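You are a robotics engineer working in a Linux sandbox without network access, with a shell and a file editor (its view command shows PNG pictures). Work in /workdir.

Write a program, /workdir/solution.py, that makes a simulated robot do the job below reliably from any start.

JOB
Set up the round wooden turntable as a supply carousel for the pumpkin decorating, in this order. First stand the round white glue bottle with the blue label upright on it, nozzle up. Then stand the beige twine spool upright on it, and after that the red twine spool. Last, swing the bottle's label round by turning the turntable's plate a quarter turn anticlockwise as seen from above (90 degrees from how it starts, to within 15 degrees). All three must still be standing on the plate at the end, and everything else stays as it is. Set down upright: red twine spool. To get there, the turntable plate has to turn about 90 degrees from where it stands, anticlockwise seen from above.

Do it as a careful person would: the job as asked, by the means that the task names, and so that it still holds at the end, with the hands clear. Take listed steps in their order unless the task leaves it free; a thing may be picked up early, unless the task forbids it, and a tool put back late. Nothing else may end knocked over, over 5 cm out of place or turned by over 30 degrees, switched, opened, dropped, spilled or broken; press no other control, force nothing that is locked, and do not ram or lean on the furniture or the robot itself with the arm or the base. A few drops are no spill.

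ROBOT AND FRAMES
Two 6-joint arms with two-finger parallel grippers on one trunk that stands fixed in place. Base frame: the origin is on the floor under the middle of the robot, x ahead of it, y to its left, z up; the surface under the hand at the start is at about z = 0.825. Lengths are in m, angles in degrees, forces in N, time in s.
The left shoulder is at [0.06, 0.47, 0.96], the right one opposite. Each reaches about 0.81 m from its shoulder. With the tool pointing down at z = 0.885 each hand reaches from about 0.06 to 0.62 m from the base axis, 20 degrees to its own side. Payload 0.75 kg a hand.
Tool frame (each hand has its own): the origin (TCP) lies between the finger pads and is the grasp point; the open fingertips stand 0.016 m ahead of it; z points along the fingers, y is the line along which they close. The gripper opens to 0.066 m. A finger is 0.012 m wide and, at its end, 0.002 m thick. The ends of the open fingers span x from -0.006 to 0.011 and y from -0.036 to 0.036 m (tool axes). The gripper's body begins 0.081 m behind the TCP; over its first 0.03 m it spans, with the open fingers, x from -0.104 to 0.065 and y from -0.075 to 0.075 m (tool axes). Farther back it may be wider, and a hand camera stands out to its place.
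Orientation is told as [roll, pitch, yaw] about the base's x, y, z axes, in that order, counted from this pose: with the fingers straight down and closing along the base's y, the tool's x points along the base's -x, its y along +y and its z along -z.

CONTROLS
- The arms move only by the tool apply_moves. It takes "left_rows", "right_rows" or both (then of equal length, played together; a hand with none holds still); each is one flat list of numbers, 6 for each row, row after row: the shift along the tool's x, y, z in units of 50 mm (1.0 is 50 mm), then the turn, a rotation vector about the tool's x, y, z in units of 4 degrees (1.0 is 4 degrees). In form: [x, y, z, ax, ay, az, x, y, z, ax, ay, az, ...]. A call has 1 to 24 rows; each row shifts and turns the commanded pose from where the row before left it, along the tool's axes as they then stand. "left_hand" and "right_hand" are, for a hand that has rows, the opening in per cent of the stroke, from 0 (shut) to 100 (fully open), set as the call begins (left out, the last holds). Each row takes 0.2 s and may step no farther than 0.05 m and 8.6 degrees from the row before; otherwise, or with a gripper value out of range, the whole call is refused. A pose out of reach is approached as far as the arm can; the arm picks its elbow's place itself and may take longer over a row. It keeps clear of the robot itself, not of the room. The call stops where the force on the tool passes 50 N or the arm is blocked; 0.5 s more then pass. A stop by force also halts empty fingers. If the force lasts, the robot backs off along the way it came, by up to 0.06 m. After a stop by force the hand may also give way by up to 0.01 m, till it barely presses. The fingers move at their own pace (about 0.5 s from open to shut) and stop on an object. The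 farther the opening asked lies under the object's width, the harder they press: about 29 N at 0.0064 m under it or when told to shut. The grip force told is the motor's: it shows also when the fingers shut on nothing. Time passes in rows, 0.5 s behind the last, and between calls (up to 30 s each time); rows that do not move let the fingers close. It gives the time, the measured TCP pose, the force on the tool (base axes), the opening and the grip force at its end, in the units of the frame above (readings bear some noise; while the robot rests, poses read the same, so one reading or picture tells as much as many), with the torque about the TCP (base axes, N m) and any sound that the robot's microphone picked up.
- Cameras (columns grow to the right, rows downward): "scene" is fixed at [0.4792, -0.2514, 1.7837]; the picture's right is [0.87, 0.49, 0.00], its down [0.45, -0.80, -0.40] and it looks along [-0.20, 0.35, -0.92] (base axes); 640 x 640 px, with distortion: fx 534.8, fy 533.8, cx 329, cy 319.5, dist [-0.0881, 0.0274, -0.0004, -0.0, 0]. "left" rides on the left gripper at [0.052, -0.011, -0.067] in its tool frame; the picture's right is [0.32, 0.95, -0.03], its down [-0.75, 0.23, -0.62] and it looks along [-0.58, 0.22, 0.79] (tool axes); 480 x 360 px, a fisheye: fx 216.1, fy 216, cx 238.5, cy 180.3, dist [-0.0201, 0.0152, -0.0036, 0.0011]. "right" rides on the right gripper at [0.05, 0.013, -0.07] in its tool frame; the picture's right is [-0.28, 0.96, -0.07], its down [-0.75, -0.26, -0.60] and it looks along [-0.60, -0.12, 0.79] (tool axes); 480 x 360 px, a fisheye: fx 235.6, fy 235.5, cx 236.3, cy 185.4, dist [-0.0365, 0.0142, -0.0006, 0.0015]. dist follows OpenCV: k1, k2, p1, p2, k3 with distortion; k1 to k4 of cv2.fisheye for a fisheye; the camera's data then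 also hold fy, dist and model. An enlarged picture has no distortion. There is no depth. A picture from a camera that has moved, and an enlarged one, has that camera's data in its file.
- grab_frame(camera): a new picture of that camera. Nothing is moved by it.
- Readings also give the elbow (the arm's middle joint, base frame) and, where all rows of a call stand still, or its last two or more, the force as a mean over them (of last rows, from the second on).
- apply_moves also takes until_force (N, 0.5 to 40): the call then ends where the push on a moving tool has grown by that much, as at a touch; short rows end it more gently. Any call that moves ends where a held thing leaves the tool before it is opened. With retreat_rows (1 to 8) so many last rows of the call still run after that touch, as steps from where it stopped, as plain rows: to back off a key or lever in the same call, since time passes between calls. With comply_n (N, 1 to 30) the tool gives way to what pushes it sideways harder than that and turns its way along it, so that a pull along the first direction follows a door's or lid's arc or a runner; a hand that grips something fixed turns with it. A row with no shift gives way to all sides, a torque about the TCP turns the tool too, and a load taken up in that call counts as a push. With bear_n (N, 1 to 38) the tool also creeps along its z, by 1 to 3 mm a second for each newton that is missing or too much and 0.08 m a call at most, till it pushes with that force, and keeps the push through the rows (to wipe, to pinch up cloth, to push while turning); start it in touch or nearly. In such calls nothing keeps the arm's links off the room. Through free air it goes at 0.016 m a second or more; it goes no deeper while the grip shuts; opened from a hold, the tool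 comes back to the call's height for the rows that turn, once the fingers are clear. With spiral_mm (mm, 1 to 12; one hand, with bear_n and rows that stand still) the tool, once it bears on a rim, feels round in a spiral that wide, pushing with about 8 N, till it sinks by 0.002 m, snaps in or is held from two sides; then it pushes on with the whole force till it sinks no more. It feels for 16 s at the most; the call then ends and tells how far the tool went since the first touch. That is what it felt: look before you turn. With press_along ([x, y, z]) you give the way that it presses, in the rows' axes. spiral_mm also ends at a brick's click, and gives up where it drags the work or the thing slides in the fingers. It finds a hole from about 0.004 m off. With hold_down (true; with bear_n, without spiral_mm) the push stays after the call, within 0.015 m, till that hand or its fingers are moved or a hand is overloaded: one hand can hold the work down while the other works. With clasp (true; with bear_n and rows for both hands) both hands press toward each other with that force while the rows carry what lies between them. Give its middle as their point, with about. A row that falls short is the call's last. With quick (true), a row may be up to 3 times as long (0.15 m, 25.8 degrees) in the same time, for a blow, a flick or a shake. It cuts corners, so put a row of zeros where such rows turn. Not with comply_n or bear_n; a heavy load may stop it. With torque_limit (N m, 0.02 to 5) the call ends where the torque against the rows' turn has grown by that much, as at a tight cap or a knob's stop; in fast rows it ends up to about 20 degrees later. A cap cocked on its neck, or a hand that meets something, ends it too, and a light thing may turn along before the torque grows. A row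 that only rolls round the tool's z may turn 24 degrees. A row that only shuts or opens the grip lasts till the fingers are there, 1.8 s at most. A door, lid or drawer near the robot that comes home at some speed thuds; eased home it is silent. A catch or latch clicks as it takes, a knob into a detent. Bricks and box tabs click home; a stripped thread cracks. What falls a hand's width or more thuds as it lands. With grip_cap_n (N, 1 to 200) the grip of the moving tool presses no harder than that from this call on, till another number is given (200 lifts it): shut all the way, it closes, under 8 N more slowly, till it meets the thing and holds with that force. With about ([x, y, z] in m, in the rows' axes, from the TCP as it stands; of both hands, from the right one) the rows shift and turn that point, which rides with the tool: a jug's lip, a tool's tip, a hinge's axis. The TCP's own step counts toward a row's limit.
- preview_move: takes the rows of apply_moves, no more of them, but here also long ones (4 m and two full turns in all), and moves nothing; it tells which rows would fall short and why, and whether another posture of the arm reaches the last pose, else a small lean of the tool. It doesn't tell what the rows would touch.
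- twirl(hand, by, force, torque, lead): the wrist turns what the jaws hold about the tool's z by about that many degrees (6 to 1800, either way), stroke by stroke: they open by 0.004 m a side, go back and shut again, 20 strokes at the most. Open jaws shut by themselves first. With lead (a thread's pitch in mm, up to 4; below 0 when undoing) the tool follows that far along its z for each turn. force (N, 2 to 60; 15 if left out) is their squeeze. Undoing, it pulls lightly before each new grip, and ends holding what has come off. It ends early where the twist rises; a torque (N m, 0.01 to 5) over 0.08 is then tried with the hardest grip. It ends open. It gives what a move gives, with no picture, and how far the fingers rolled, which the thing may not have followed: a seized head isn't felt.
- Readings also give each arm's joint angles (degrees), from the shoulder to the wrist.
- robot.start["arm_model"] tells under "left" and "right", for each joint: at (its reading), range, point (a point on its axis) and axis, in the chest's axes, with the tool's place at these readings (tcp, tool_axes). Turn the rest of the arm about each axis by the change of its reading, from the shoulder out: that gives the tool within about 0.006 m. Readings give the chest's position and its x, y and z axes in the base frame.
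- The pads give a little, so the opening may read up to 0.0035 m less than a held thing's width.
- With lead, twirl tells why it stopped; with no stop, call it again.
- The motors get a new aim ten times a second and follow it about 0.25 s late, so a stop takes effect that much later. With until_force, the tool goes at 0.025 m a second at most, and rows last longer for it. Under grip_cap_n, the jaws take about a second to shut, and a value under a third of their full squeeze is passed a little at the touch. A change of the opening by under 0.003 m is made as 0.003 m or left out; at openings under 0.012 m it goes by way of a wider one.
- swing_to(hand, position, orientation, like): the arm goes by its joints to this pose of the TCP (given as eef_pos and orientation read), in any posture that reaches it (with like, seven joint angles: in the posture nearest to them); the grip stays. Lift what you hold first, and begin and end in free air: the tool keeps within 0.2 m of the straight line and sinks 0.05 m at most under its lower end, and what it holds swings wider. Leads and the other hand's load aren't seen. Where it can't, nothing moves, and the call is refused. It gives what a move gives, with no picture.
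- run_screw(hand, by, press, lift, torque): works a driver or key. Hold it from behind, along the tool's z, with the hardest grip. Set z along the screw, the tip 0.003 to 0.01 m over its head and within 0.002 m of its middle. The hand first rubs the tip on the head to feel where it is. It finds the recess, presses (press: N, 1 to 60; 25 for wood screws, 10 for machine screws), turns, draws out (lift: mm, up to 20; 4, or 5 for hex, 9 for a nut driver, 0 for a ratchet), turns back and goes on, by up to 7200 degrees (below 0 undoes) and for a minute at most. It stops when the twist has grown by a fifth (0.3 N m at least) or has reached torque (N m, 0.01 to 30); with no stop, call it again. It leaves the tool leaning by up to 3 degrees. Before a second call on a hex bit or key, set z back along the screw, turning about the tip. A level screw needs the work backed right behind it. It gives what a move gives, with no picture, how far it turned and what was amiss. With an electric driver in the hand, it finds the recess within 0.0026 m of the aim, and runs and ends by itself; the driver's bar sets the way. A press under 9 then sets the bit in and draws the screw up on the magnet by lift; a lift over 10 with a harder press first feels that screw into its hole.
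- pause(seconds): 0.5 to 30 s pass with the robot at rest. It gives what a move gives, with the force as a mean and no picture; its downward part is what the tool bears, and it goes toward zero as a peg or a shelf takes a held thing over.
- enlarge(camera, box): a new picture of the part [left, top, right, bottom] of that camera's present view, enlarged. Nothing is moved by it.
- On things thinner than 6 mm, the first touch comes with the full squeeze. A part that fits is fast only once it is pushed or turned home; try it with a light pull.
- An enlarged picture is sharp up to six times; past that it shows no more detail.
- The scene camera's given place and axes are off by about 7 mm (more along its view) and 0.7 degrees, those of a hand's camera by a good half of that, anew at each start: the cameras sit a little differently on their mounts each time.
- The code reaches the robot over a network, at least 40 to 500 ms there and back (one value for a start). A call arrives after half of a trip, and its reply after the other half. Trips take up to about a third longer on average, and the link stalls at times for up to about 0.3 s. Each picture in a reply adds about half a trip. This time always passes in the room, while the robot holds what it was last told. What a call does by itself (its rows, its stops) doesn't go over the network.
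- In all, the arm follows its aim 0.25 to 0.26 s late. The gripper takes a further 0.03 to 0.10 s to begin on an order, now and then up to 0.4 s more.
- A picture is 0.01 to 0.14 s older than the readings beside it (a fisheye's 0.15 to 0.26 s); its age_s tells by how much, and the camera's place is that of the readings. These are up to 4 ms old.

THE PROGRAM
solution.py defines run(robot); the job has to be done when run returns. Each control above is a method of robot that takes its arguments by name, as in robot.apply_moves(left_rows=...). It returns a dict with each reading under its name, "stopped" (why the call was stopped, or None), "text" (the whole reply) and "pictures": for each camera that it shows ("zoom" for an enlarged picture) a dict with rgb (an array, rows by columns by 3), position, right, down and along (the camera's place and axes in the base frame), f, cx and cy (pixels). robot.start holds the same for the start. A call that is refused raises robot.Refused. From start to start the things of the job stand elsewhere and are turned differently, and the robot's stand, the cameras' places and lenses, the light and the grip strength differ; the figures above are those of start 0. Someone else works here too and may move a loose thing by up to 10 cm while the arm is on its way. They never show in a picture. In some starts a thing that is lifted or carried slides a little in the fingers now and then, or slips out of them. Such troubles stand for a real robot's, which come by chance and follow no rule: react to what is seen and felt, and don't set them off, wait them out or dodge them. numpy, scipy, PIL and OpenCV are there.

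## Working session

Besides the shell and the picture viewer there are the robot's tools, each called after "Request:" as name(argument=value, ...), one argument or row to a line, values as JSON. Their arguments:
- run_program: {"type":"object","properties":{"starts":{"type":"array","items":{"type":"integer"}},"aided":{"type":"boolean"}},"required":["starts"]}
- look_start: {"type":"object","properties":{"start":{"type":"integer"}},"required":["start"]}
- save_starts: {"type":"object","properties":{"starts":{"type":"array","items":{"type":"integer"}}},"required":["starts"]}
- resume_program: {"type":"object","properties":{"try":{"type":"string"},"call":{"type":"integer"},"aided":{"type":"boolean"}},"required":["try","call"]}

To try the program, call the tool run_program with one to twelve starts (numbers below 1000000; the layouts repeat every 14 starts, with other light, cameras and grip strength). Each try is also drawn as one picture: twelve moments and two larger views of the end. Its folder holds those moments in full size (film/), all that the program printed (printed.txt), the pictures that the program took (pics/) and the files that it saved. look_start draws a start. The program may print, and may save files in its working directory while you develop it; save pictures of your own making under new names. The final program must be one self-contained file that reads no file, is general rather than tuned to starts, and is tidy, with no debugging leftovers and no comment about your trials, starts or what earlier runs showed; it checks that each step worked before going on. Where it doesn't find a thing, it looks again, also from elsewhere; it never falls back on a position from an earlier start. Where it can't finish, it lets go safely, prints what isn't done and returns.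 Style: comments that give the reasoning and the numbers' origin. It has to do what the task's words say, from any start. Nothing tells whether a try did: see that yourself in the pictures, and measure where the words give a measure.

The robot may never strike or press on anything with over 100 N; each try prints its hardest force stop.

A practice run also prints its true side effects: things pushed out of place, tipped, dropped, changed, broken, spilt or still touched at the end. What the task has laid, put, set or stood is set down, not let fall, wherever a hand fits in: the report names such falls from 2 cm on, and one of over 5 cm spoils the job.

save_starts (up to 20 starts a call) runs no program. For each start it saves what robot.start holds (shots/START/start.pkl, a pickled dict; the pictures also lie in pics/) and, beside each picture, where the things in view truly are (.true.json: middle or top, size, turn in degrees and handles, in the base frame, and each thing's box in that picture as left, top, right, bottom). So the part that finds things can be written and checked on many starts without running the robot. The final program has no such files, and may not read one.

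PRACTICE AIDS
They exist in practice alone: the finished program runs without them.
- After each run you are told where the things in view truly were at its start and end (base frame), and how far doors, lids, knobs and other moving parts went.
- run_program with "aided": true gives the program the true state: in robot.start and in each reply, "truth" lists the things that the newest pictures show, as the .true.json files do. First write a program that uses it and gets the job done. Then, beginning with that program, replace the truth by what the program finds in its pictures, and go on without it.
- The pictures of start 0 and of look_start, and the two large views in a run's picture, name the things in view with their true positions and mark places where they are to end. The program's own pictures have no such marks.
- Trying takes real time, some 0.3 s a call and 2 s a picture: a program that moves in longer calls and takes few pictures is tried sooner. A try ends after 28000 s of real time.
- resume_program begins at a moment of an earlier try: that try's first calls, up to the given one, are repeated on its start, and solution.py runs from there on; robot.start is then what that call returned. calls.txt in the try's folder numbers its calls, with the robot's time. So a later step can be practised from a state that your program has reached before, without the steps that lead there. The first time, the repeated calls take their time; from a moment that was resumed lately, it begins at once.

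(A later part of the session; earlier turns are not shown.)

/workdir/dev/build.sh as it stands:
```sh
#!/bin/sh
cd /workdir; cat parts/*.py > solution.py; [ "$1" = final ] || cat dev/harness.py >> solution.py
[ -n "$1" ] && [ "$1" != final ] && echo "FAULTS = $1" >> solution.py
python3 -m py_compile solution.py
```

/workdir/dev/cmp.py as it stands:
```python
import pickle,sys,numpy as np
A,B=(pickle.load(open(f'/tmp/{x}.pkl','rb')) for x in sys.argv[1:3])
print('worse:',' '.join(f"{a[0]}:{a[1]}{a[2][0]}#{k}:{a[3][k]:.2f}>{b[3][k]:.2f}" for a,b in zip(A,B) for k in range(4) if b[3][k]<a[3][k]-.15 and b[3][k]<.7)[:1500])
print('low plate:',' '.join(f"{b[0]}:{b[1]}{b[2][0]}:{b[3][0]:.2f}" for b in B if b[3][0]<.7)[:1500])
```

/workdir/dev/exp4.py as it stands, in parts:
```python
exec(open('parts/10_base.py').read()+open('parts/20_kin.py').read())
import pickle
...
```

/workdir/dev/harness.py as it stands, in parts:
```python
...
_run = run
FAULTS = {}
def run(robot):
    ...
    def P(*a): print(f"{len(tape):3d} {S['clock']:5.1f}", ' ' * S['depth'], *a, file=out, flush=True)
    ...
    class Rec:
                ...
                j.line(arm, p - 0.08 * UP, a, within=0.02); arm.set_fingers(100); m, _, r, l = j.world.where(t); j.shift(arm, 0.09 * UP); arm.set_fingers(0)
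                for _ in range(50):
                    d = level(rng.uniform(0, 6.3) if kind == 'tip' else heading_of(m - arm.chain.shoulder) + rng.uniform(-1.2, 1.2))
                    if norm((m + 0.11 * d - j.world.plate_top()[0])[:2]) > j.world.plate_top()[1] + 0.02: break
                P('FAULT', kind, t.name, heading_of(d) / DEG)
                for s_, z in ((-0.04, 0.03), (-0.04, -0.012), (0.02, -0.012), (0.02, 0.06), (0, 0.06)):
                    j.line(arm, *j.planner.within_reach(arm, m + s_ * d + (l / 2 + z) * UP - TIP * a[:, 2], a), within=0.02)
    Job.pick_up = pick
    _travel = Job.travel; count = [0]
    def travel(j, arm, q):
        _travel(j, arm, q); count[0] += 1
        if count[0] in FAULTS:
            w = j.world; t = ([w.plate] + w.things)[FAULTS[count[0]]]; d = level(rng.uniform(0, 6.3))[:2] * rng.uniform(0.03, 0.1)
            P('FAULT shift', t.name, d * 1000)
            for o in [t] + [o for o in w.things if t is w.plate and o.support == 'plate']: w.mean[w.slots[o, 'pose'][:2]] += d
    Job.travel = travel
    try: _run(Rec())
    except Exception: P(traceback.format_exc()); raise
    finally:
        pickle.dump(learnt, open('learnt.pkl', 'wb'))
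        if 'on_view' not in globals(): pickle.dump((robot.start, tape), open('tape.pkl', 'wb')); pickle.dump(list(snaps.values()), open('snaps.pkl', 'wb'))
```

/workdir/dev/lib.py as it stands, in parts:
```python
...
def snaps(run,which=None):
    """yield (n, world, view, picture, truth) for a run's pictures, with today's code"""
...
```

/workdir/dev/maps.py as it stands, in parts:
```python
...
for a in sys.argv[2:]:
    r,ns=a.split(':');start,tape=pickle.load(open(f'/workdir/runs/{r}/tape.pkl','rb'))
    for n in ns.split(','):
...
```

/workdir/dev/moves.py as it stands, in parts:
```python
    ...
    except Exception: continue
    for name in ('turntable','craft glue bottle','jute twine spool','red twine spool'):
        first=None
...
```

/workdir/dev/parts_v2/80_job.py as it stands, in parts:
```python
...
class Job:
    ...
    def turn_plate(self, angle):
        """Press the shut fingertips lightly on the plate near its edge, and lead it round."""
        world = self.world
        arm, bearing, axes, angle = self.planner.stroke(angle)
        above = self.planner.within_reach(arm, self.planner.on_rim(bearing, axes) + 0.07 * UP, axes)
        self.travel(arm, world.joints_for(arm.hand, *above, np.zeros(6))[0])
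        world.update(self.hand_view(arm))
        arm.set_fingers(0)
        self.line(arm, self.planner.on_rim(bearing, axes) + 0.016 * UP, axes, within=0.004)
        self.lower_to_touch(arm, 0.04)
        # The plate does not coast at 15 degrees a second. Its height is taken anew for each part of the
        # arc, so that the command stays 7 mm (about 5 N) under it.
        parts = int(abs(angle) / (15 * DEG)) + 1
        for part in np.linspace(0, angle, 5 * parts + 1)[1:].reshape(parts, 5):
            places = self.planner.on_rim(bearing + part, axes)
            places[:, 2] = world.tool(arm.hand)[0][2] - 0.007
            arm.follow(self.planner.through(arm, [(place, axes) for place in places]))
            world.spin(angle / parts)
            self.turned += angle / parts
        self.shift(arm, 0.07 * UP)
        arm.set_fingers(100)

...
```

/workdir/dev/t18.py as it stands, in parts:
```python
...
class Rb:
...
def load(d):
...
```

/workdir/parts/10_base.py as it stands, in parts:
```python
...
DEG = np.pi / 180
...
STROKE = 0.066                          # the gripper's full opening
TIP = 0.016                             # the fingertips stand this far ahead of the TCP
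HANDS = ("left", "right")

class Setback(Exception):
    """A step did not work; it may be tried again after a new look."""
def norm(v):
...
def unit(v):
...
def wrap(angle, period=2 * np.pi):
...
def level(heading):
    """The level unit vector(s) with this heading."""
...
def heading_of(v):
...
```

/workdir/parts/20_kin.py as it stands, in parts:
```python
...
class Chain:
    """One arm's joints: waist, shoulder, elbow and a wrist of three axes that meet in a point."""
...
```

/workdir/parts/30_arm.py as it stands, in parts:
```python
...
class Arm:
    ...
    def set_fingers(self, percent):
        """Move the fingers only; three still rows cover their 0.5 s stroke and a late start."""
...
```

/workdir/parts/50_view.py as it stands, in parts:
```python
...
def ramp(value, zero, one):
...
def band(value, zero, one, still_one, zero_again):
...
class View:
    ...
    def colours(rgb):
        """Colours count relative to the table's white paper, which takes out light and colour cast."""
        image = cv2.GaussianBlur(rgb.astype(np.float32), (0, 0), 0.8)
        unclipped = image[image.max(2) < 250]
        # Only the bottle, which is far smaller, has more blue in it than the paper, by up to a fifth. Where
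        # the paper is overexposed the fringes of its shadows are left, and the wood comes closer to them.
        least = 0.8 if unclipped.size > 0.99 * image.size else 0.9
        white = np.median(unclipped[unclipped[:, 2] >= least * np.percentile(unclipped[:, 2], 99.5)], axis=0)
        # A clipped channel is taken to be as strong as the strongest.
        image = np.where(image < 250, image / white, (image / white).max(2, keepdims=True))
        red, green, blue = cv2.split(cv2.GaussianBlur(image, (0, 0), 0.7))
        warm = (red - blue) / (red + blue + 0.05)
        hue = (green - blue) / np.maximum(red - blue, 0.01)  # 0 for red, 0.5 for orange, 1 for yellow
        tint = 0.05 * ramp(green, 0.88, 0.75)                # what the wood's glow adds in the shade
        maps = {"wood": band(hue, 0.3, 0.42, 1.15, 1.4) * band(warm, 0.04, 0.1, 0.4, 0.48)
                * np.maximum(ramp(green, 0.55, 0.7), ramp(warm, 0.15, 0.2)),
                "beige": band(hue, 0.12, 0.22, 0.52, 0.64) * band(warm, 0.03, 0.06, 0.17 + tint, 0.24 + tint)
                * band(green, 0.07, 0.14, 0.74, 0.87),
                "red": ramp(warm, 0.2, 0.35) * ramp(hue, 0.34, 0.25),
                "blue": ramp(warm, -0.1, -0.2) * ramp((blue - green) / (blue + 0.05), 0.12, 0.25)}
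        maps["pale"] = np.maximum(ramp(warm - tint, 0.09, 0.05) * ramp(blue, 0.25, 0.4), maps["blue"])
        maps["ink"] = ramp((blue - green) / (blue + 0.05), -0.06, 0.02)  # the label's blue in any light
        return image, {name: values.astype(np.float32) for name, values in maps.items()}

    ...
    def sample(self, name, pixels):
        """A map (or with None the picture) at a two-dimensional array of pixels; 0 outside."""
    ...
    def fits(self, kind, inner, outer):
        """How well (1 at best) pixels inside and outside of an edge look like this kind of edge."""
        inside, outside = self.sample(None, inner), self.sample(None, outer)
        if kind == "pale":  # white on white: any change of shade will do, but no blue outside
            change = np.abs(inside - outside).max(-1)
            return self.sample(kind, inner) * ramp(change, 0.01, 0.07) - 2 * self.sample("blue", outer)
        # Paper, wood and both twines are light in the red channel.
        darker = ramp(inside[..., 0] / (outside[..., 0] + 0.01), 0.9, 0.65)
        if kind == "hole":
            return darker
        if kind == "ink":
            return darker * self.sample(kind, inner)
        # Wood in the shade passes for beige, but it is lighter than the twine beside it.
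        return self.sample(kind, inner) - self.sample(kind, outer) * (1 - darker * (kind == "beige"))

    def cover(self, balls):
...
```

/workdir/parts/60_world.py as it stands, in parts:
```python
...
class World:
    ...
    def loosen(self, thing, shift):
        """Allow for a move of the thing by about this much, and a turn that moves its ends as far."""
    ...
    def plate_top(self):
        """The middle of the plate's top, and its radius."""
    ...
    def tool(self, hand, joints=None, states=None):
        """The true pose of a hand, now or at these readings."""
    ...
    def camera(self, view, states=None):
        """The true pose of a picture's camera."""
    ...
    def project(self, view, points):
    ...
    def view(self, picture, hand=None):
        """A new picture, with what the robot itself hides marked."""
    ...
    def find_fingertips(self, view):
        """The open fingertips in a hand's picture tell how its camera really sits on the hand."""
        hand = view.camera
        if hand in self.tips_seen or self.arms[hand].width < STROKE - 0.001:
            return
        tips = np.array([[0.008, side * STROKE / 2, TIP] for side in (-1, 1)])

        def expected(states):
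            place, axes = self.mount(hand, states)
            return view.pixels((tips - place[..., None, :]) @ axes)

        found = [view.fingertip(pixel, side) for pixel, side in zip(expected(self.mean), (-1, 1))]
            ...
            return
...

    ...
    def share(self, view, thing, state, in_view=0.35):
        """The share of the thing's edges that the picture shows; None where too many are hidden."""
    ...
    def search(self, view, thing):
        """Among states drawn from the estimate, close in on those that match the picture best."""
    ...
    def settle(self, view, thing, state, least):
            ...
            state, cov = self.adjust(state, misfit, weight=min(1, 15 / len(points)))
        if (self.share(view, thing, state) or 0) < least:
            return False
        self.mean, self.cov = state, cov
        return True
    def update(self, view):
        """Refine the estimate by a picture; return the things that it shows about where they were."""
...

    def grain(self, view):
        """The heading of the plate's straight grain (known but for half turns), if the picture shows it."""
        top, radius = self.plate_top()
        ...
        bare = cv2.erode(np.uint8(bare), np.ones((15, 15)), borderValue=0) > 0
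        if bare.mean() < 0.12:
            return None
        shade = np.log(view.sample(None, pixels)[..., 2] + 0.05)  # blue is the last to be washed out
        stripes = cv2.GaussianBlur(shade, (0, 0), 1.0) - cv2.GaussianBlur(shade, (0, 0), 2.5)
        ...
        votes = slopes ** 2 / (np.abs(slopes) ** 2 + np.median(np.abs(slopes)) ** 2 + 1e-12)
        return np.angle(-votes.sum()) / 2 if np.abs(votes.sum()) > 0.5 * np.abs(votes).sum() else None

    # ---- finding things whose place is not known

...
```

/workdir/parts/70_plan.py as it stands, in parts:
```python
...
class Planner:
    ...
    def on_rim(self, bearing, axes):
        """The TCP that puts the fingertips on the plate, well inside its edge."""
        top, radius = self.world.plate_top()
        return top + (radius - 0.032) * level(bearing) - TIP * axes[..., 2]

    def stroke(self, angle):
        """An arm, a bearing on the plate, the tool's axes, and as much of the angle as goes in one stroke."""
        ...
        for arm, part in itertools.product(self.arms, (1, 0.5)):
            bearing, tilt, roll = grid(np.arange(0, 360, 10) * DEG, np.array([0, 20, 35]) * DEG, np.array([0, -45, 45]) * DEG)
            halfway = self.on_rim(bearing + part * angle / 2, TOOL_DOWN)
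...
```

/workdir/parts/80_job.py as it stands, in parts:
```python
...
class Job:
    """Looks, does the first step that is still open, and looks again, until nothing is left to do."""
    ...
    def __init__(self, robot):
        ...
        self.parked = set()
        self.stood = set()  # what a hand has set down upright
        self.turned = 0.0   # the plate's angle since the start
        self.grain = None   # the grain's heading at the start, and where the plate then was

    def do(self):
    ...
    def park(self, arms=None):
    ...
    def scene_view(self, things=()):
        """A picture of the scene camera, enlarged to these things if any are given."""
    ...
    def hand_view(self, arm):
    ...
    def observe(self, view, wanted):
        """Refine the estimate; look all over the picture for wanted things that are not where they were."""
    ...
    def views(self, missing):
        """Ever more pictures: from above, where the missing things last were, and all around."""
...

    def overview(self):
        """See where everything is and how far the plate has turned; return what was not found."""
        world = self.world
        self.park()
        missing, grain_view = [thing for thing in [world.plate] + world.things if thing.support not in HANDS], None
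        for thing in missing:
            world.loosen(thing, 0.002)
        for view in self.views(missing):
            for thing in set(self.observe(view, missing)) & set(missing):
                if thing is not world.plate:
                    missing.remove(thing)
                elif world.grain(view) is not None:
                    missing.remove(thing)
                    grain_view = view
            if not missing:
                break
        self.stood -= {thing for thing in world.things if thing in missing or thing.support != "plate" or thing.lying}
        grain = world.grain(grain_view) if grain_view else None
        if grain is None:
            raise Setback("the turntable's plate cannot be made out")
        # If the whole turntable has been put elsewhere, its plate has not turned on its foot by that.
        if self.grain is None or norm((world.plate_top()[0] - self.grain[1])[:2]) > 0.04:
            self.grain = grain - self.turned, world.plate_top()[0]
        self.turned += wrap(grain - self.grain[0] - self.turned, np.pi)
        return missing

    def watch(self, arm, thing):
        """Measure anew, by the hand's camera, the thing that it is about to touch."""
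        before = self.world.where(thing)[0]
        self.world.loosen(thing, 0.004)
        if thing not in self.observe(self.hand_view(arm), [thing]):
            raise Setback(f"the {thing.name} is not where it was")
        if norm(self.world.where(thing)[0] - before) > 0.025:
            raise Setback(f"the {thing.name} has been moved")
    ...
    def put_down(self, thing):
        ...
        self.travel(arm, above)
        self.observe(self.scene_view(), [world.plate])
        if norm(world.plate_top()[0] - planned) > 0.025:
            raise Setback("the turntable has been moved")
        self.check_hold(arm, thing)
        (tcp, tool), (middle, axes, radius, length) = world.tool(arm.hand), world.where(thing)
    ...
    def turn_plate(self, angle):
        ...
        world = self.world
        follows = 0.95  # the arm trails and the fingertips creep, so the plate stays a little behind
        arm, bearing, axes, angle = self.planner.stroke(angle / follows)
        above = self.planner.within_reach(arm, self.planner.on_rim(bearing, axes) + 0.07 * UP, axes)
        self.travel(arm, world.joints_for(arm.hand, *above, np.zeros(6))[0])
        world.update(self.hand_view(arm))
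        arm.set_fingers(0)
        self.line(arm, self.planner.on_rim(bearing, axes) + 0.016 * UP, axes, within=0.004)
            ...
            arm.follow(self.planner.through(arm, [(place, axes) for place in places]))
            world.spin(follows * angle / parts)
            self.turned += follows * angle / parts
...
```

View /workdir/v/show.png

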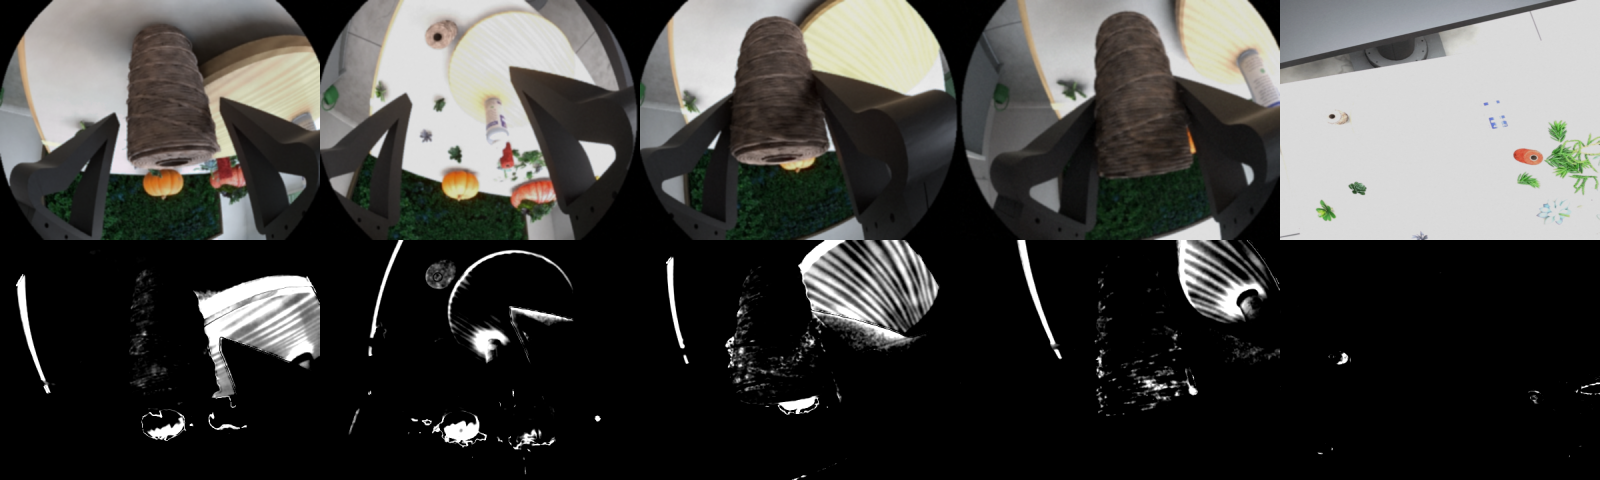

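```bash
cd /workdir && python3 - <<'EOF'
p='parts/50_view.py'; s=open(p).read()
a=s.index('        # Only the bottle, which'); b=s.index('        # A clipped channel')
s=s[:a]+'''        # Nothing large has as much blue in it as the paper; where that is overexposed, the fringes of the
        # shadows on it are left. The bottle has up to a fifth more, so a small sample is widened.
        top = np.percentile(unclipped[:, 2], 99.5)
        least = np.clip(np.percentile(image[..., 2], 93), 0.78 * top, 0.9 * top)
        white = np.median(unclipped[unclipped[:, 2] >= least], axis=0)
'''+s[b:]
open(p,'w').write(s)
EOF
dev/build.sh; python3 dev/t18.py d; python3 dev/cmp.py a d | head -1
python3 - <<'EOF'
p='/workdir/parts/50_view.py'; s=open(p).read()
s=s.replace('''        # Wood in the shade passes for beige, but it is lighter than the twine beside it.
        return self.sample(kind, inner) - self.sample(kind, outer) * (1 - darker * (kind == "beige"))
''','''        # Wood in the shade passes for beige, but it is lighter than the twine beside it; paper in the
        # wood's glow passes for wood, but it is cooler.
        cooler = ramp(self.sample("warm", inner) - self.sample("warm", outer), 0.04, 0.08)
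        unlike = {"beige": darker, "wood": cooler}.get(kind, 0)
        return self.sample(kind, inner) - self.sample(kind, outer) * (1 - unlike)
''')
s=s.replace('''        maps = {"wood": band(''','''        maps = {"warm": warm,
                "wood": band(''')
open(p,'w').write(s)
EOF
dev/build.sh; python3 dev/t18.py e; python3 dev/cmp.py d e | tail -1
```

```text
1475 [0.953 0.851 0.874 0.961] [array([ 70, 207, 169,  55]), array([32, 40, 54, 15]), array([25, 25, 29,  7])]
scene 387 407 [-4.8 -4.7 -4.4 -3.8 -3.1 -2.6 -1.9]
hand 491 1068 [-11.1  -6.9  -4.8  -3.8  -2.9  -1.7   5.9]
worse: 012_start23:103l#2:0.93>0.33 017_start33:177l#0:1.00>0.58 017_start33:198l#0:0.58>0.10 018_start125:61l#2:0.93>0.47 018_start125:109l#2:0.95>0.66
1475 [0.962 0.851 0.874 0.961] [array([ 57, 207, 169,  55]), array([32, 40, 54, 15]), array([25, 25, 29,  7])]
scene 387 407 [-4.8 -4.7 -4.4 -3.8 -3.1 -2.6 -1.9]
hand 491 1068 [-11.1  -6.9  -4.8  -3.8  -2.9  -1.7   5.9]
low plate: 010_start2:27s:-0.01 010_start2:28s:-0.00 010_start2:54s:-0.00 010_start2:71s:0.00 010_start2:72s:-0.00 010_start2:96s:0.00 010_start2:112s:0.00 010_start2:113s:0.00 010_start2:137s:0.00 010_start2:153s:0.00 010_start2:154s:0.00 010_start2:177s:0.00 010_start2:178s:0.00 010_start2:198s:0.00 010_start2:199s:0.00 011_start12:50r:0.08 011_start7:43r:-0.01 011_start7:56r:0.44 011_start7:92l:0.67 012_start18:53r:0.59 012_start24:42r:0.68 012_start24:55r:0.41 014_start29:51r:0.54 014_start29:58r:0.34 014_start29:105l:0.00 017_start33:177l:0.58 017_start33:198l:0.10 018_start55:13l:0.55 018_start55:16l:0.12 018_start55:23l:0.64 018_start55:42l:-0.05 018_start55:60l:0.21 018_start55:83l:0.60 018_start97:55s:0.57 018_start97:91s:0.58 018_start97:128s:0.59 018_start97:152s:0.60
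```

```bash
cd /workdir && python3 - <<'EOF'
p='parts/50_view.py'; s=open(p).read()
a=s.index('        # Nothing large has as much'); b=s.index('        # A clipped channel')
s=s[:a]+'''        # The paper is the largest thing that is strong in blue and not as warm as wood; the bottle has up
        # to a fifth more blue. Where the paper is overexposed, the fringes of the shadows on it are left.
        blue, warmth = unclipped[:, 2] / np.percentile(unclipped[:, 2], 99.5), unclipped[:, 0] / (unclipped[:, 2] + 1)
        white = np.median(unclipped[(blue > 0.78) & (warmth < 1.2 * np.median(warmth[blue > 0.9]))], axis=0)
'''+s[b:]
open(p,'w').write(s)
EOF
dev/build.sh; python3 dev/t18.py f | head -1; python3 dev/cmp.py a f | head -1
python3 - <<'EOF'
p='/workdir/parts/50_view.py'; s=open(p).read()
a=s.index('        # The paper is the largest thing'); b=s.index('        # A clipped channel')
s=s[:a]+'''        # Nothing large has as much blue in it as the paper; where that is overexposed, the fringes of the
        # shadows on it are left. The bottle has up to a fifth more, so a small sample is widened, but not
        # by what is as warm as wood.
        blue, warmth = unclipped[:, 2], unclipped[:, 0] / (unclipped[:, 2] + 1)
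        top = np.percentile(blue, 99.5)
        least = np.clip(np.percentile(image[..., 2], 93), 0.78 * top, 0.9 * top)
        white = np.median(unclipped[(blue >= least) & (warmth < 1.2 * np.median(warmth[blue > 0.9 * top]))], axis=0)
'''+s[b:]
open(p,'w').write(s)
EOF
dev/build.sh; python3 dev/t18.py g | head -1; python3 dev/cmp.py a g | head -1; python3 dev/maps.py wood 018_start55:10,13 018_start97:6 012_start12:31 018_start125:10
```

```text
1475 [0.961 0.852 0.866 0.96 ] [array([ 62, 211, 191,  55]), array([33, 39, 44, 15]), array([25, 25, 27,  7])]
worse: 012_start20:42r#0:0.74>0.53 012_start20:42r#2:0.96>0.66 017_start32:167l#2:0.85>0.64 017_start32:174l#2:0.80>0.62 017_start33:198l#0:0.58>0.12
1475 [0.962 0.851 0.876 0.961] [array([ 56, 209, 164,  55]), array([31, 40, 51, 15]), array([25, 25, 27,  7])]
worse: 017_start33:198l#0:0.58>0.12
018_start55:10,13 [156. 166. 167.]
018_start55:10,13 [160. 171. 172.]
018_start97:6 [235. 226. 223.]
012_start12:31 [192. 173. 184.]
018_start125:10 [165. 184. 184.]
```

View /workdir/v/show.png

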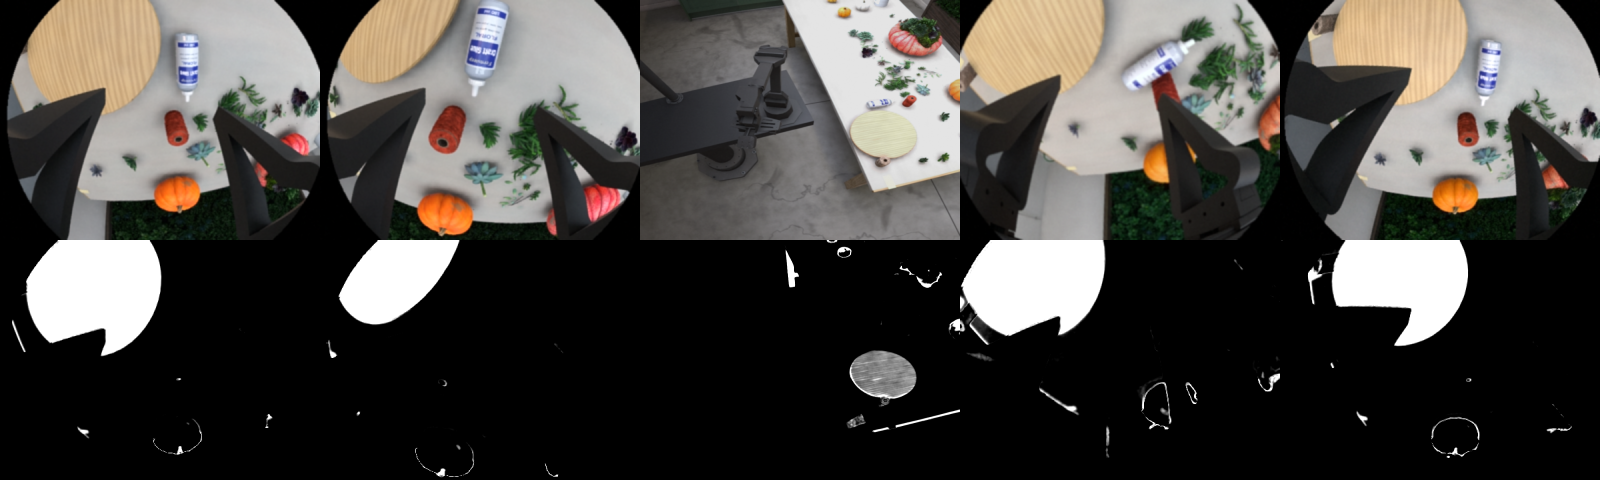

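```bash
cd /workdir && python3 - <<'EOF'
p='parts/50_view.py'; s=open(p).read()
s=s.replace("band(hue, 0.3, 0.42, 1.15, 1.4)","band(hue, 0.3, 0.42, 1.3, 1.6)")
open(p,'w').write(s)
p='parts/60_world.py'; s=open(p).read()
s=s.replace('''        if (self.share(view, thing, state) or 0) < least:
            return False
''','''        # Half of the plate's rim fits a wrong circle too, and all heights hang on it.
        if (self.share(view, thing, state) or 0) < (0.7 if thing is self.plate else least):
            return False
''')
a=s.index('    def grain(self'); b=s.index('    # ---- finding things')
g=s[a:b]
g=g.replace('''"""The heading of the plate's straight grain (known but for half turns), if the picture shows it."""''','''"""The heading of the plate's straight grain (but for half turns), and whether it shows well."""''')
g=g.replace('''        if bare.mean() < 0.12:
            return None
''','''        if not bare.any():
            return 0.0, False
''')
g=g.replace("return np.angle(-votes.sum()) / 2 if np.abs(votes.sum()) > 0.5 * np.abs(votes).sum() else None","return np.angle(-votes.sum()) / 2, bare.mean() > 0.12 and abs(votes.sum()) > 0.5 * np.abs(votes).sum()")
s=s[:a]+g+s[b:]
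open(p,'w').write(s)
EOF
dev/build.sh; python3 dev/t18.py h | head -1; python3 dev/cmp.py g h | head -1
cat > dev/t19.py <<'EOF'
# redo the first picture of each hand from the state before it
from t18 import *
def f(d):
    start,tape=pickle.load(open(d+'/tape.pkl','rb')); snaps=pickle.load(open(d+'/snaps.pkl','rb')); o=[]
    top=next(t for x in tape if isinstance(x[2],dict) for t in x[2].get('truth',[]) if t['name']=='turntable')['top']
    for hand in HANDS:
        k=next((k for k,s in enumerate(snaps) if s['cam']==hand),None)
        if not k or not snaps[k-1]['sup'][0][0]: continue
        s,b=snaps[k],snaps[k-1];r=[]
        for seed in range(3):
            w=Job(Rb(start)).world; w.random=np.random.default_rng(seed); w.mean,w.cov=b['mean'].copy(),b['cov'].copy()
            for t,x in zip([w.plate]+w.things,b['sup']): t.support,t.lying=x
            for h,a in w.arms.items(): a.joints,a.width=s['arms'][h]
            v=w.view(tape[s['n']-1][2]['pictures'][hand],hand); seen=w.update(v)
            e=(w.plate_top()[0]-top)*1000; sh=[w.share(v,t,w.mean) for t in [w.plate]+w.things]
            if abs(e[2])>12 or norm(e)>25 or any(x is not None and x<.6 for x in sh): r.append(f"z{e[2]:.0f} n{norm(e):.0f} "+'/'.join('-' if x is None else f'{x:.1f}' for x in sh))
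        if r: o.append(f"{d.split('/')[-1]}:{s['n']} {hand[0]} "+'; '.join(r))
    return o
if __name__=='__main__':
    for r in Pool(2).imap(f,[d for d in sorted(glob.glob('/workdir/runs/0[1-9]*')) if glob.glob(d+'/snaps.pkl') and '015' not in d]):
        if r: print('\n'.join(r))
EOF
cd dev; time python3 t19.py
```

```text
1475 [0.962 0.851 0.876 0.961] [array([ 56, 209, 164,  55]), array([31, 40, 51, 15]), array([25, 25, 27,  7])]
worse: 
011_start5:8 l z-6 n9 1.0/0.9/0.6/1.0; z-8 n9 1.0/0.9/0.6/1.0
011_start7:43 r z1 n3 -0.0/0.6/0.7/0.9; z1 n3 -0.0/0.6/0.7/0.9; z1 n3 -0.0/0.5/0.7/0.9
012_start14:8 l z-11 n14 1.0/0.9/0.4/1.0; z-11 n14 1.0/0.9/0.4/1.0; z-10 n13 1.0/0.9/0.4/1.0
012_start16:8 l z-1 n10 1.0/0.9/0.5/1.0; z-1 n10 1.0/0.9/0.5/1.0; z-2 n10 1.0/0.9/0.6/1.0
012_start19:8 l z-15 n15 1.0/0.9/-/0.8; z-13 n13 1.0/0.9/-/0.8; z-13 n13 1.0/0.9/-/0.8
012_start22:8 l z18 n18 1.0/0.9/-/-; z18 n18 1.0/0.9/-/-; z17 n17 1.0/0.9/-/-
017_start31:8 l z-12 n14 1.0/0.9/0.5/1.0; z-12 n15 1.0/0.9/0.5/1.0; z-12 n14 1.0/0.9/0.5/1.0
018_start125:10 l z12 n15 0.9/0.9/-/1.0; z13 n15 0.9/0.9/-/1.0; z13 n15 0.9/0.9/-/1.0
018_start41:10 l z15 n16 1.0/0.9/1.0/1.0
real	1m50.020s
user	3m35.528s
sys	0m1.498s
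```

```bash
cd /workdir/dev && cat > t20.py <<'EOF'
from t18 import *
import re
np.set_printoptions(precision=1,suppress=True,linewidth=200)
R=[]
for d in sorted(glob.glob('/workdir/runs/01[0-9]*')):
    if not glob.glob(d+'/snaps.pkl') or '015' in d: continue
    start,tape=pickle.load(open(d+'/tape.pkl','rb')); snaps=pickle.load(open(d+'/snaps.pkl','rb'))
    L=open(d+'/log.txt').read().split('\n')
    i=next((k for k,l in enumerate(L) if ' stroke cost' in l),None)
    if i is None: continue
    hand=L[i].split()[5];by=float(re.search(r'by (\S+)',L[i])[1])
    j=next(k for k in range(i,len(L)) if 'lower_to_touch' in L[k]);n=int(L[j].split()[0]);m=n+int(abs(by)/15)+1
    s=[s for s in snaps if s['n']<=n][-1];w=Job(Rb(start)).world;w.mean=s['mean']
    for t,x in zip([w.plate]+w.things,s['sup']): t.support,t.lying=x
    def now(k): return next(t['now'] for x in tape[:k][::-1] for t in x[2].get('truth',[]) if t['name']=='turntable plate')
    def ang(k,c):
        p,a=w.tool(hand,np.array(tape[k-1][2][hand+'_joint angles'])[Chain.USED]*DEG);return heading_of(p+a@[c,0,TIP]-w.plate_top()[0])
    if by>80: R.append([int(d.split('start')[1])%14,by,now(m+3)-now(n-8)-by,*[now(m)-now(n)-wrap(ang(m,c)-ang(n,c))/DEG for c in (0,.008)],wrap(ang(m,0)-ang(n,0))/DEG-by,now(n)-now(n-8),now(m+3)-now(m)])
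R=np.array(R);print('layout by total-by slip0 slip8 trail before after')
for k in (R[:,0]==13,R[:,0]!=13): print(R[k].mean(0),R[k].std(0))
print(np.sort(R[:,4]))
EOF
python3 t20.py
```

```text
layout by total-by slip0 slip8 trail before after
[13.  93.3  2.7  1.9  0.4  0.6  0.3 -0.2] [0.  2.5 1.8 1.5 3.3 1.4 0.4 0.3]
[ 5.6 94.3 -5.1 -6.1 -2.1  2.2 -0.9 -0.4] [3.6 4.1 2.5 2.3 2.4 1.3 0.6 0.3]
[-11.5  -6.2  -4.8  -4.   -3.3  -3.   -2.9  -2.9  -2.9  -2.6  -2.4  -2.3  -2.1  -1.7  -1.6  -1.4  -1.3  -1.2  -1.2  -1.1  -1.   -0.9  -0.9  -0.8  -0.7  -0.7  -0.7  -0.6  -0.6  -0.5  -0.3  -0.3  -0.2
   0.1   0.1   0.1   0.5   0.8  10.1]
```

```bash
cd /workdir && python3 - <<'EOF'
p='parts/70_plan.py'; s=open(p).read()
s=s.replace('''        """The TCP that puts the fingertips on the plate, well inside its edge."""''','''        """The TCP that puts the leaning fingertips' lower corner on the plate, well inside its edge."""''')
s=s.replace("level(bearing) - TIP * axes[..., 2]","level(bearing) - axes @ [TIP_CORNER, 0, TIP]")
s=s.replace("np.array([0, 20, 35]) * DEG","np.array([8, 20, 35]) * DEG")
open(p,'w').write(s)
p='parts/10_base.py'; s=open(p).read()
s=s.replace('''HANDS = (''','''TIP_CORNER = 0.008                      # and their corner on the camera's side this far along x
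HANDS = (''')
open(p,'w').write(s)
p='parts/60_world.py'; s=open(p).read()
s=s.replace("[[0.008, side * STROKE / 2, TIP]","[[TIP_CORNER, side * STROKE / 2, TIP]")
open(p,'w').write(s)
p='parts/80_job.py'; s=open(p).read()
s=s.replace('''        follows = 0.95  # the arm trails and the fingertips creep, so the plate stays a little behind
''','').replace("stroke(angle / follows)","stroke(angle)").replace("follows * angle","angle")
s=s.replace("self.grain = None   # the grain's heading at the start, and where the plate then was","self.reference = None  # an early picture of the plate, with its angle and place at that time")
a=s.index('    def overview(self):'); b=s.index('    def watch(')
s=s[:a]+'''    def overview(self):
        """See where everything is and how far the plate has turned; return what was not found."""
        world = self.world
        self.park()
        missing = [thing for thing in [world.plate] + world.things if thing.support not in HANDS]
        for thing in missing:
            world.loosen(thing, 0.002)
        for view in self.views(missing):
            seen = self.observe(view, missing)
            if world.plate in seen and world.plate in missing and self.measure_turn(view):
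                missing.remove(world.plate)
            missing[:] = [thing for thing in missing if thing is world.plate or thing not in seen]
            if not missing:
                break
        self.stood -= {thing for thing in world.things if thing in missing or thing.support != "plate" or thing.lying}
        if world.plate in missing:
            raise Setback("the turntable's plate cannot be made out")
        return missing

    def measure_turn(self, view):
        """Take the plate's angle from its grain; tell whether the picture was good for that."""
        (heading, clear), place = self.world.grain(view), self.world.plate_top()[0]
        if not clear:
            return False
        # If the whole turntable has been put elsewhere, its plate has not turned on its foot by that.
        if self.reference is None or norm((place - self.reference[2])[:2]) > 0.04:
            self.reference = view, self.turned, place
        # The early picture is read anew, since its camera's pose is known better by now.
        early, turned, _ = self.reference
        self.turned += wrap(turned + heading - self.world.grain(early)[0] - self.turned, np.pi)
        return True

'''+s[b:]
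open(p,'w').write(s)
EOF
dev/build.sh
```

```text
(no output)
```

```bash
cd /workdir/dev && cat > t21.py <<'EOF'
from t18 import *
R=pickle.load(open('/tmp/h.pkl','rb'));bad=[r for r in R if abs(r[4]+3.8)>2.2];ims=[]
for d in sorted({r[0] for r in bad}):
    for s,w,v,T in load('/workdir/runs/'+d):
        for r in bad:
            if r[0]==d and r[1]==s['n']:
                top,radius=w.plate_top();eye=w.camera(v)[0];steps=np.linspace(-1,1,200)
                flat=np.stack(np.meshgrid(steps,steps,[0]),axis=-1)[:,:,0];px=w.project(v,top+radius*flat)
                im=np.uint8(np.clip(v.sample(None,px)*200*(.5+.5*v.sample('open',px))[...,None],0,255))[...,::-1].copy()
                cv2.putText(im,f"{d[1:3]}_{d[9:]}:{r[1]} {r[4]+3.8:.1f}",(2,14),0,.5,(0,0,255));cv2.putText(im,f"d{norm(eye-top):.2f} el{np.arcsin(unit(eye-top)[2])/DEG:.0f} e{norm(top-T['turntable']['top'])*1000:.0f}",(2,194),0,.5,(0,0,255));ims.append(im)
ims+=[ims[0]*0]*(-len(ims)%7)
cv2.imwrite('/workdir/v/show.png',np.vstack([np.hstack(ims[i:i+7]) for i in range(0,len(ims),7)]))
EOF
python3 t21.py
```

```text
(no output)
```

View /workdir/v/show.png

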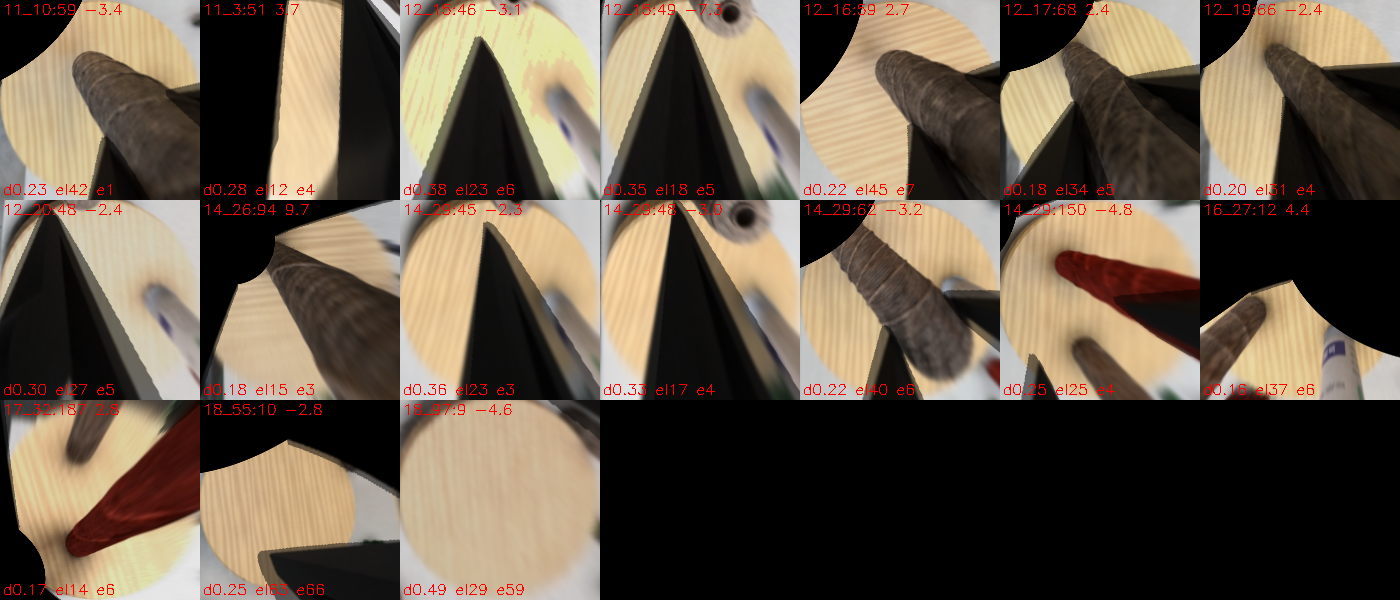

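```bash
cd /workdir && python3 - <<'EOF'
import pickle,glob,json,numpy as np
E=[]
for d in glob.glob('shots/*/'):
    st=pickle.load(open(d+'start.pkl','rb'))
    for f in glob.glob(d+'**/*scene.true.json',recursive=True):
        T=json.load(open(f));T=T if isinstance(T,list) else next(v for v in T.values() if isinstance(v,list))
        t=next((t for t in T if t['name']=='turntable'),None)
        if t: v=np.array(st['pictures']['scene']['position'])-t['top'];E.append(np.degrees(np.arcsin(v[2]/np.linalg.norm(v))))
print(len(E),np.sort(E).round()[[0,1,2,3,5,10,30,-1]])
EOF
grep -n "def grain" -A18 parts/60_world.py
```

```text
60 [61. 62. 63. 63. 69. 72. 78. 88.]
338:    def grain(self, view):
339-        """The heading of the plate's straight grain (but for half turns), and whether it shows well."""
340-        top, radius = self.plate_top()
341-        steps = np.linspace(-1, 1, 200)  # about 1.5 mm apart; the stripes are about 10 mm apart
342-        flat = np.stack(np.meshgrid(steps, steps, [0]), axis=-1)[:, :, 0]
343-        pixels = self.project(view, top + radius * flat)
344-        bare = (dot(flat, flat) < 1) & (view.sample("wood", pixels) * view.sample("open", pixels) > 0.5)
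345-        bare = cv2.erode(np.uint8(bare), np.ones((15, 15)), borderValue=0) > 0
346-        if not bare.any():
347-            return 0.0, False
348-        shade = np.log(view.sample(None, pixels)[..., 2] + 0.05)  # blue is the last to be washed out
349-        stripes = cv2.GaussianBlur(shade, (0, 0), 1.0) - cv2.GaussianBlur(shade, (0, 0), 2.5)
350-        slopes = (cv2.Scharr(stripes, -1, 1, 0) + 1j * cv2.Scharr(stripes, -1, 0, 1))[bare]
351-        # Squaring makes opposite slopes agree; capping keeps a shadow's edge from outvoting the stripes.
352-        votes = slopes ** 2 / (np.abs(slopes) ** 2 + np.median(np.abs(slopes)) ** 2 + 1e-12)
353-        return np.angle(-votes.sum()) / 2, bare.mean() > 0.12 and abs(votes.sum()) > 0.5 * np.abs(votes).sum()
354-
355-    # ---- finding things whose place is not known
356-
```

```bash
cd /workdir && python3 - <<'EOF'
import pickle
for r in ('018_start41','018_start69'):
    start,tape=pickle.load(open(f'runs/{r}/tape.pkl','rb'))
    print([t['yaw'] for x in tape[42:48] for t in x[2].get('truth',[]) if t['name']=='jute twine spool'])
p='parts/60_world.py'; s=open(p).read()
s=s.replace('''        if not bare.any():
            return 0.0, False
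''','''        if not bare.any() or unit(self.camera(view)[0] - top)[2] < 0.7:  # a low view smears the stripes
            return 0.0, False
''') if False else s
s=s.replace('''        return np.angle(-votes.sum()) / 2, bare.mean() > 0.12 and abs(votes.sum()) > 0.5 * np.abs(votes).sum()
''','''        agreed = bare.mean() > 0.12 and abs(votes.sum()) > 0.5 * np.abs(votes).sum()
        steep = unit(self.camera(view)[0] - top)[2] > 0.7  # under 45 degrees the stripes are smeared
        return np.angle(-votes.sum()) / 2, agreed and steep
''')
open(p,'w').write(s)
p='parts/80_job.py'; s=open(p).read()
a=s.index('        (heading, clear), place'); b=s.index('    def watch(')
s=s[:a]+'''        heading, clear = self.world.grain(view)
        if clear:
            # The first picture is read anew each time, since its camera's pose gets known better.
            self.first_view = self.first_view or view
            self.turned += wrap(heading - self.world.grain(self.first_view)[0] - self.turned, np.pi)
        return clear

    def check_turntable(self, planned):
        """See that the plate's top is still where it was when the arm set out."""
        self.observe(self.scene_view(), [self.world.plate])
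        if norm(self.world.plate_top()[0] - planned) > 0.025:
            raise Setback("the turntable has been moved")

'''+s[b:]
s=s.replace('''        self.stood = set()  # what a hand has set down upright
        self.turned = 0.0   # the plate's angle since the start
        self.reference = None  # an early picture of the plate, with its angle and place at that time
''','''        self.stood = set()      # what a hand has set down upright
        self.turned = 0.0       # the plate's angle since the start
        self.first_view = None  # the picture of the plate that this angle counts from
''')
s=s.replace('''        self.observe(self.scene_view(), [world.plate])
        if norm(world.plate_top()[0] - planned) > 0.025:
            raise Setback("the turntable has been moved")
        self.check_hold''','''        self.check_turntable(planned)
        self.check_hold''')
s=s.replace('''        arm, bearing, axes, angle = self.planner.stroke(angle)
''','''        arm, bearing, axes, angle = self.planner.stroke(angle)
        planned = world.plate_top()[0]
''')
s=s.replace('''        world.update(self.hand_view(arm))
        arm.set_fingers(0)''','''        self.check_turntable(planned)
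        world.update(self.hand_view(arm))
        arm.set_fingers(0)''')
open(p,'w').write(s)
EOF
dev/build.sh; (cd dev; timeout 570 python3 t5.py 2>&1 | grep -c . ; ) ; head -c 600 dev/t5.py
```

```text
[-109.0, -109.0, -110.0, -107.0, -107.0, -107.0]
[-109.0, -109.0, -109.0, -109.0, -109.0, -109.0]
5
from lib import *
from multiprocessing import Pool
cv2.setNumThreads(1)
def one(s):
    st,T,w=load(s); o=[]; ims=[]; t0=time.time()
    for cam in ('scene','left','right'):
        v=w.view(st['pictures'][cam],cam if cam in HANDS else None)
        seen=w.update(v)
        if w.plate.support is None and not w.find(v,w.plate): o.append('noplate'); ims.append(draw(w,v,str(s))); continue
        f=''
        for t in w.things:
            if t.support is None and w.find(v,t):
                bad=np.linalg.norm((w.where(t)[0]-T[NAMES[t.name]]['centre'])[:2])>.09 or t.lying!=bool(t.patches) or t.s
```

```bash
cd /workdir && python3 - <<'EOF'
p='dev/harness.py'; s=open(p).read()
a=s.index("    _travel = Job.travel"); b=s.index("    try: _run(Rec())")
s=s[:a]+'''    def shifting(name):
        f = getattr(Planner, name)
        def g(p, *a):
            if name in FAULTS and name not in done:
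                done.add(name); w = p.world; t = ([w.plate] + w.things)[FAULTS[name]]; d = level(rng.uniform(-0.5, 2.0) if t is not w.plate else rng.uniform(-3, 0))[:2] * rng.uniform(0.04, 0.09)
                P('FAULT shift', t.name, d * 1000)
                for o in [t] + [o for o in w.things if t is w.plate and o.support == 'plate']: w.mean[w.slots[o, 'pose'][:2]] += d
            return f(p, *a)
        setattr(Planner, name, g)
    for name in ('grip', 'spot', 'stroke'): shifting(name)
'''+s[b:]
open(p,'w').write(s)
EOF
dev/build.sh "{'grip':1,'spot':0,'stroke':0}"; cd dev; (timeout 900 python3 t5.py > /tmp/t5.txt 2>&1 &)
```

```text
(no output)
```

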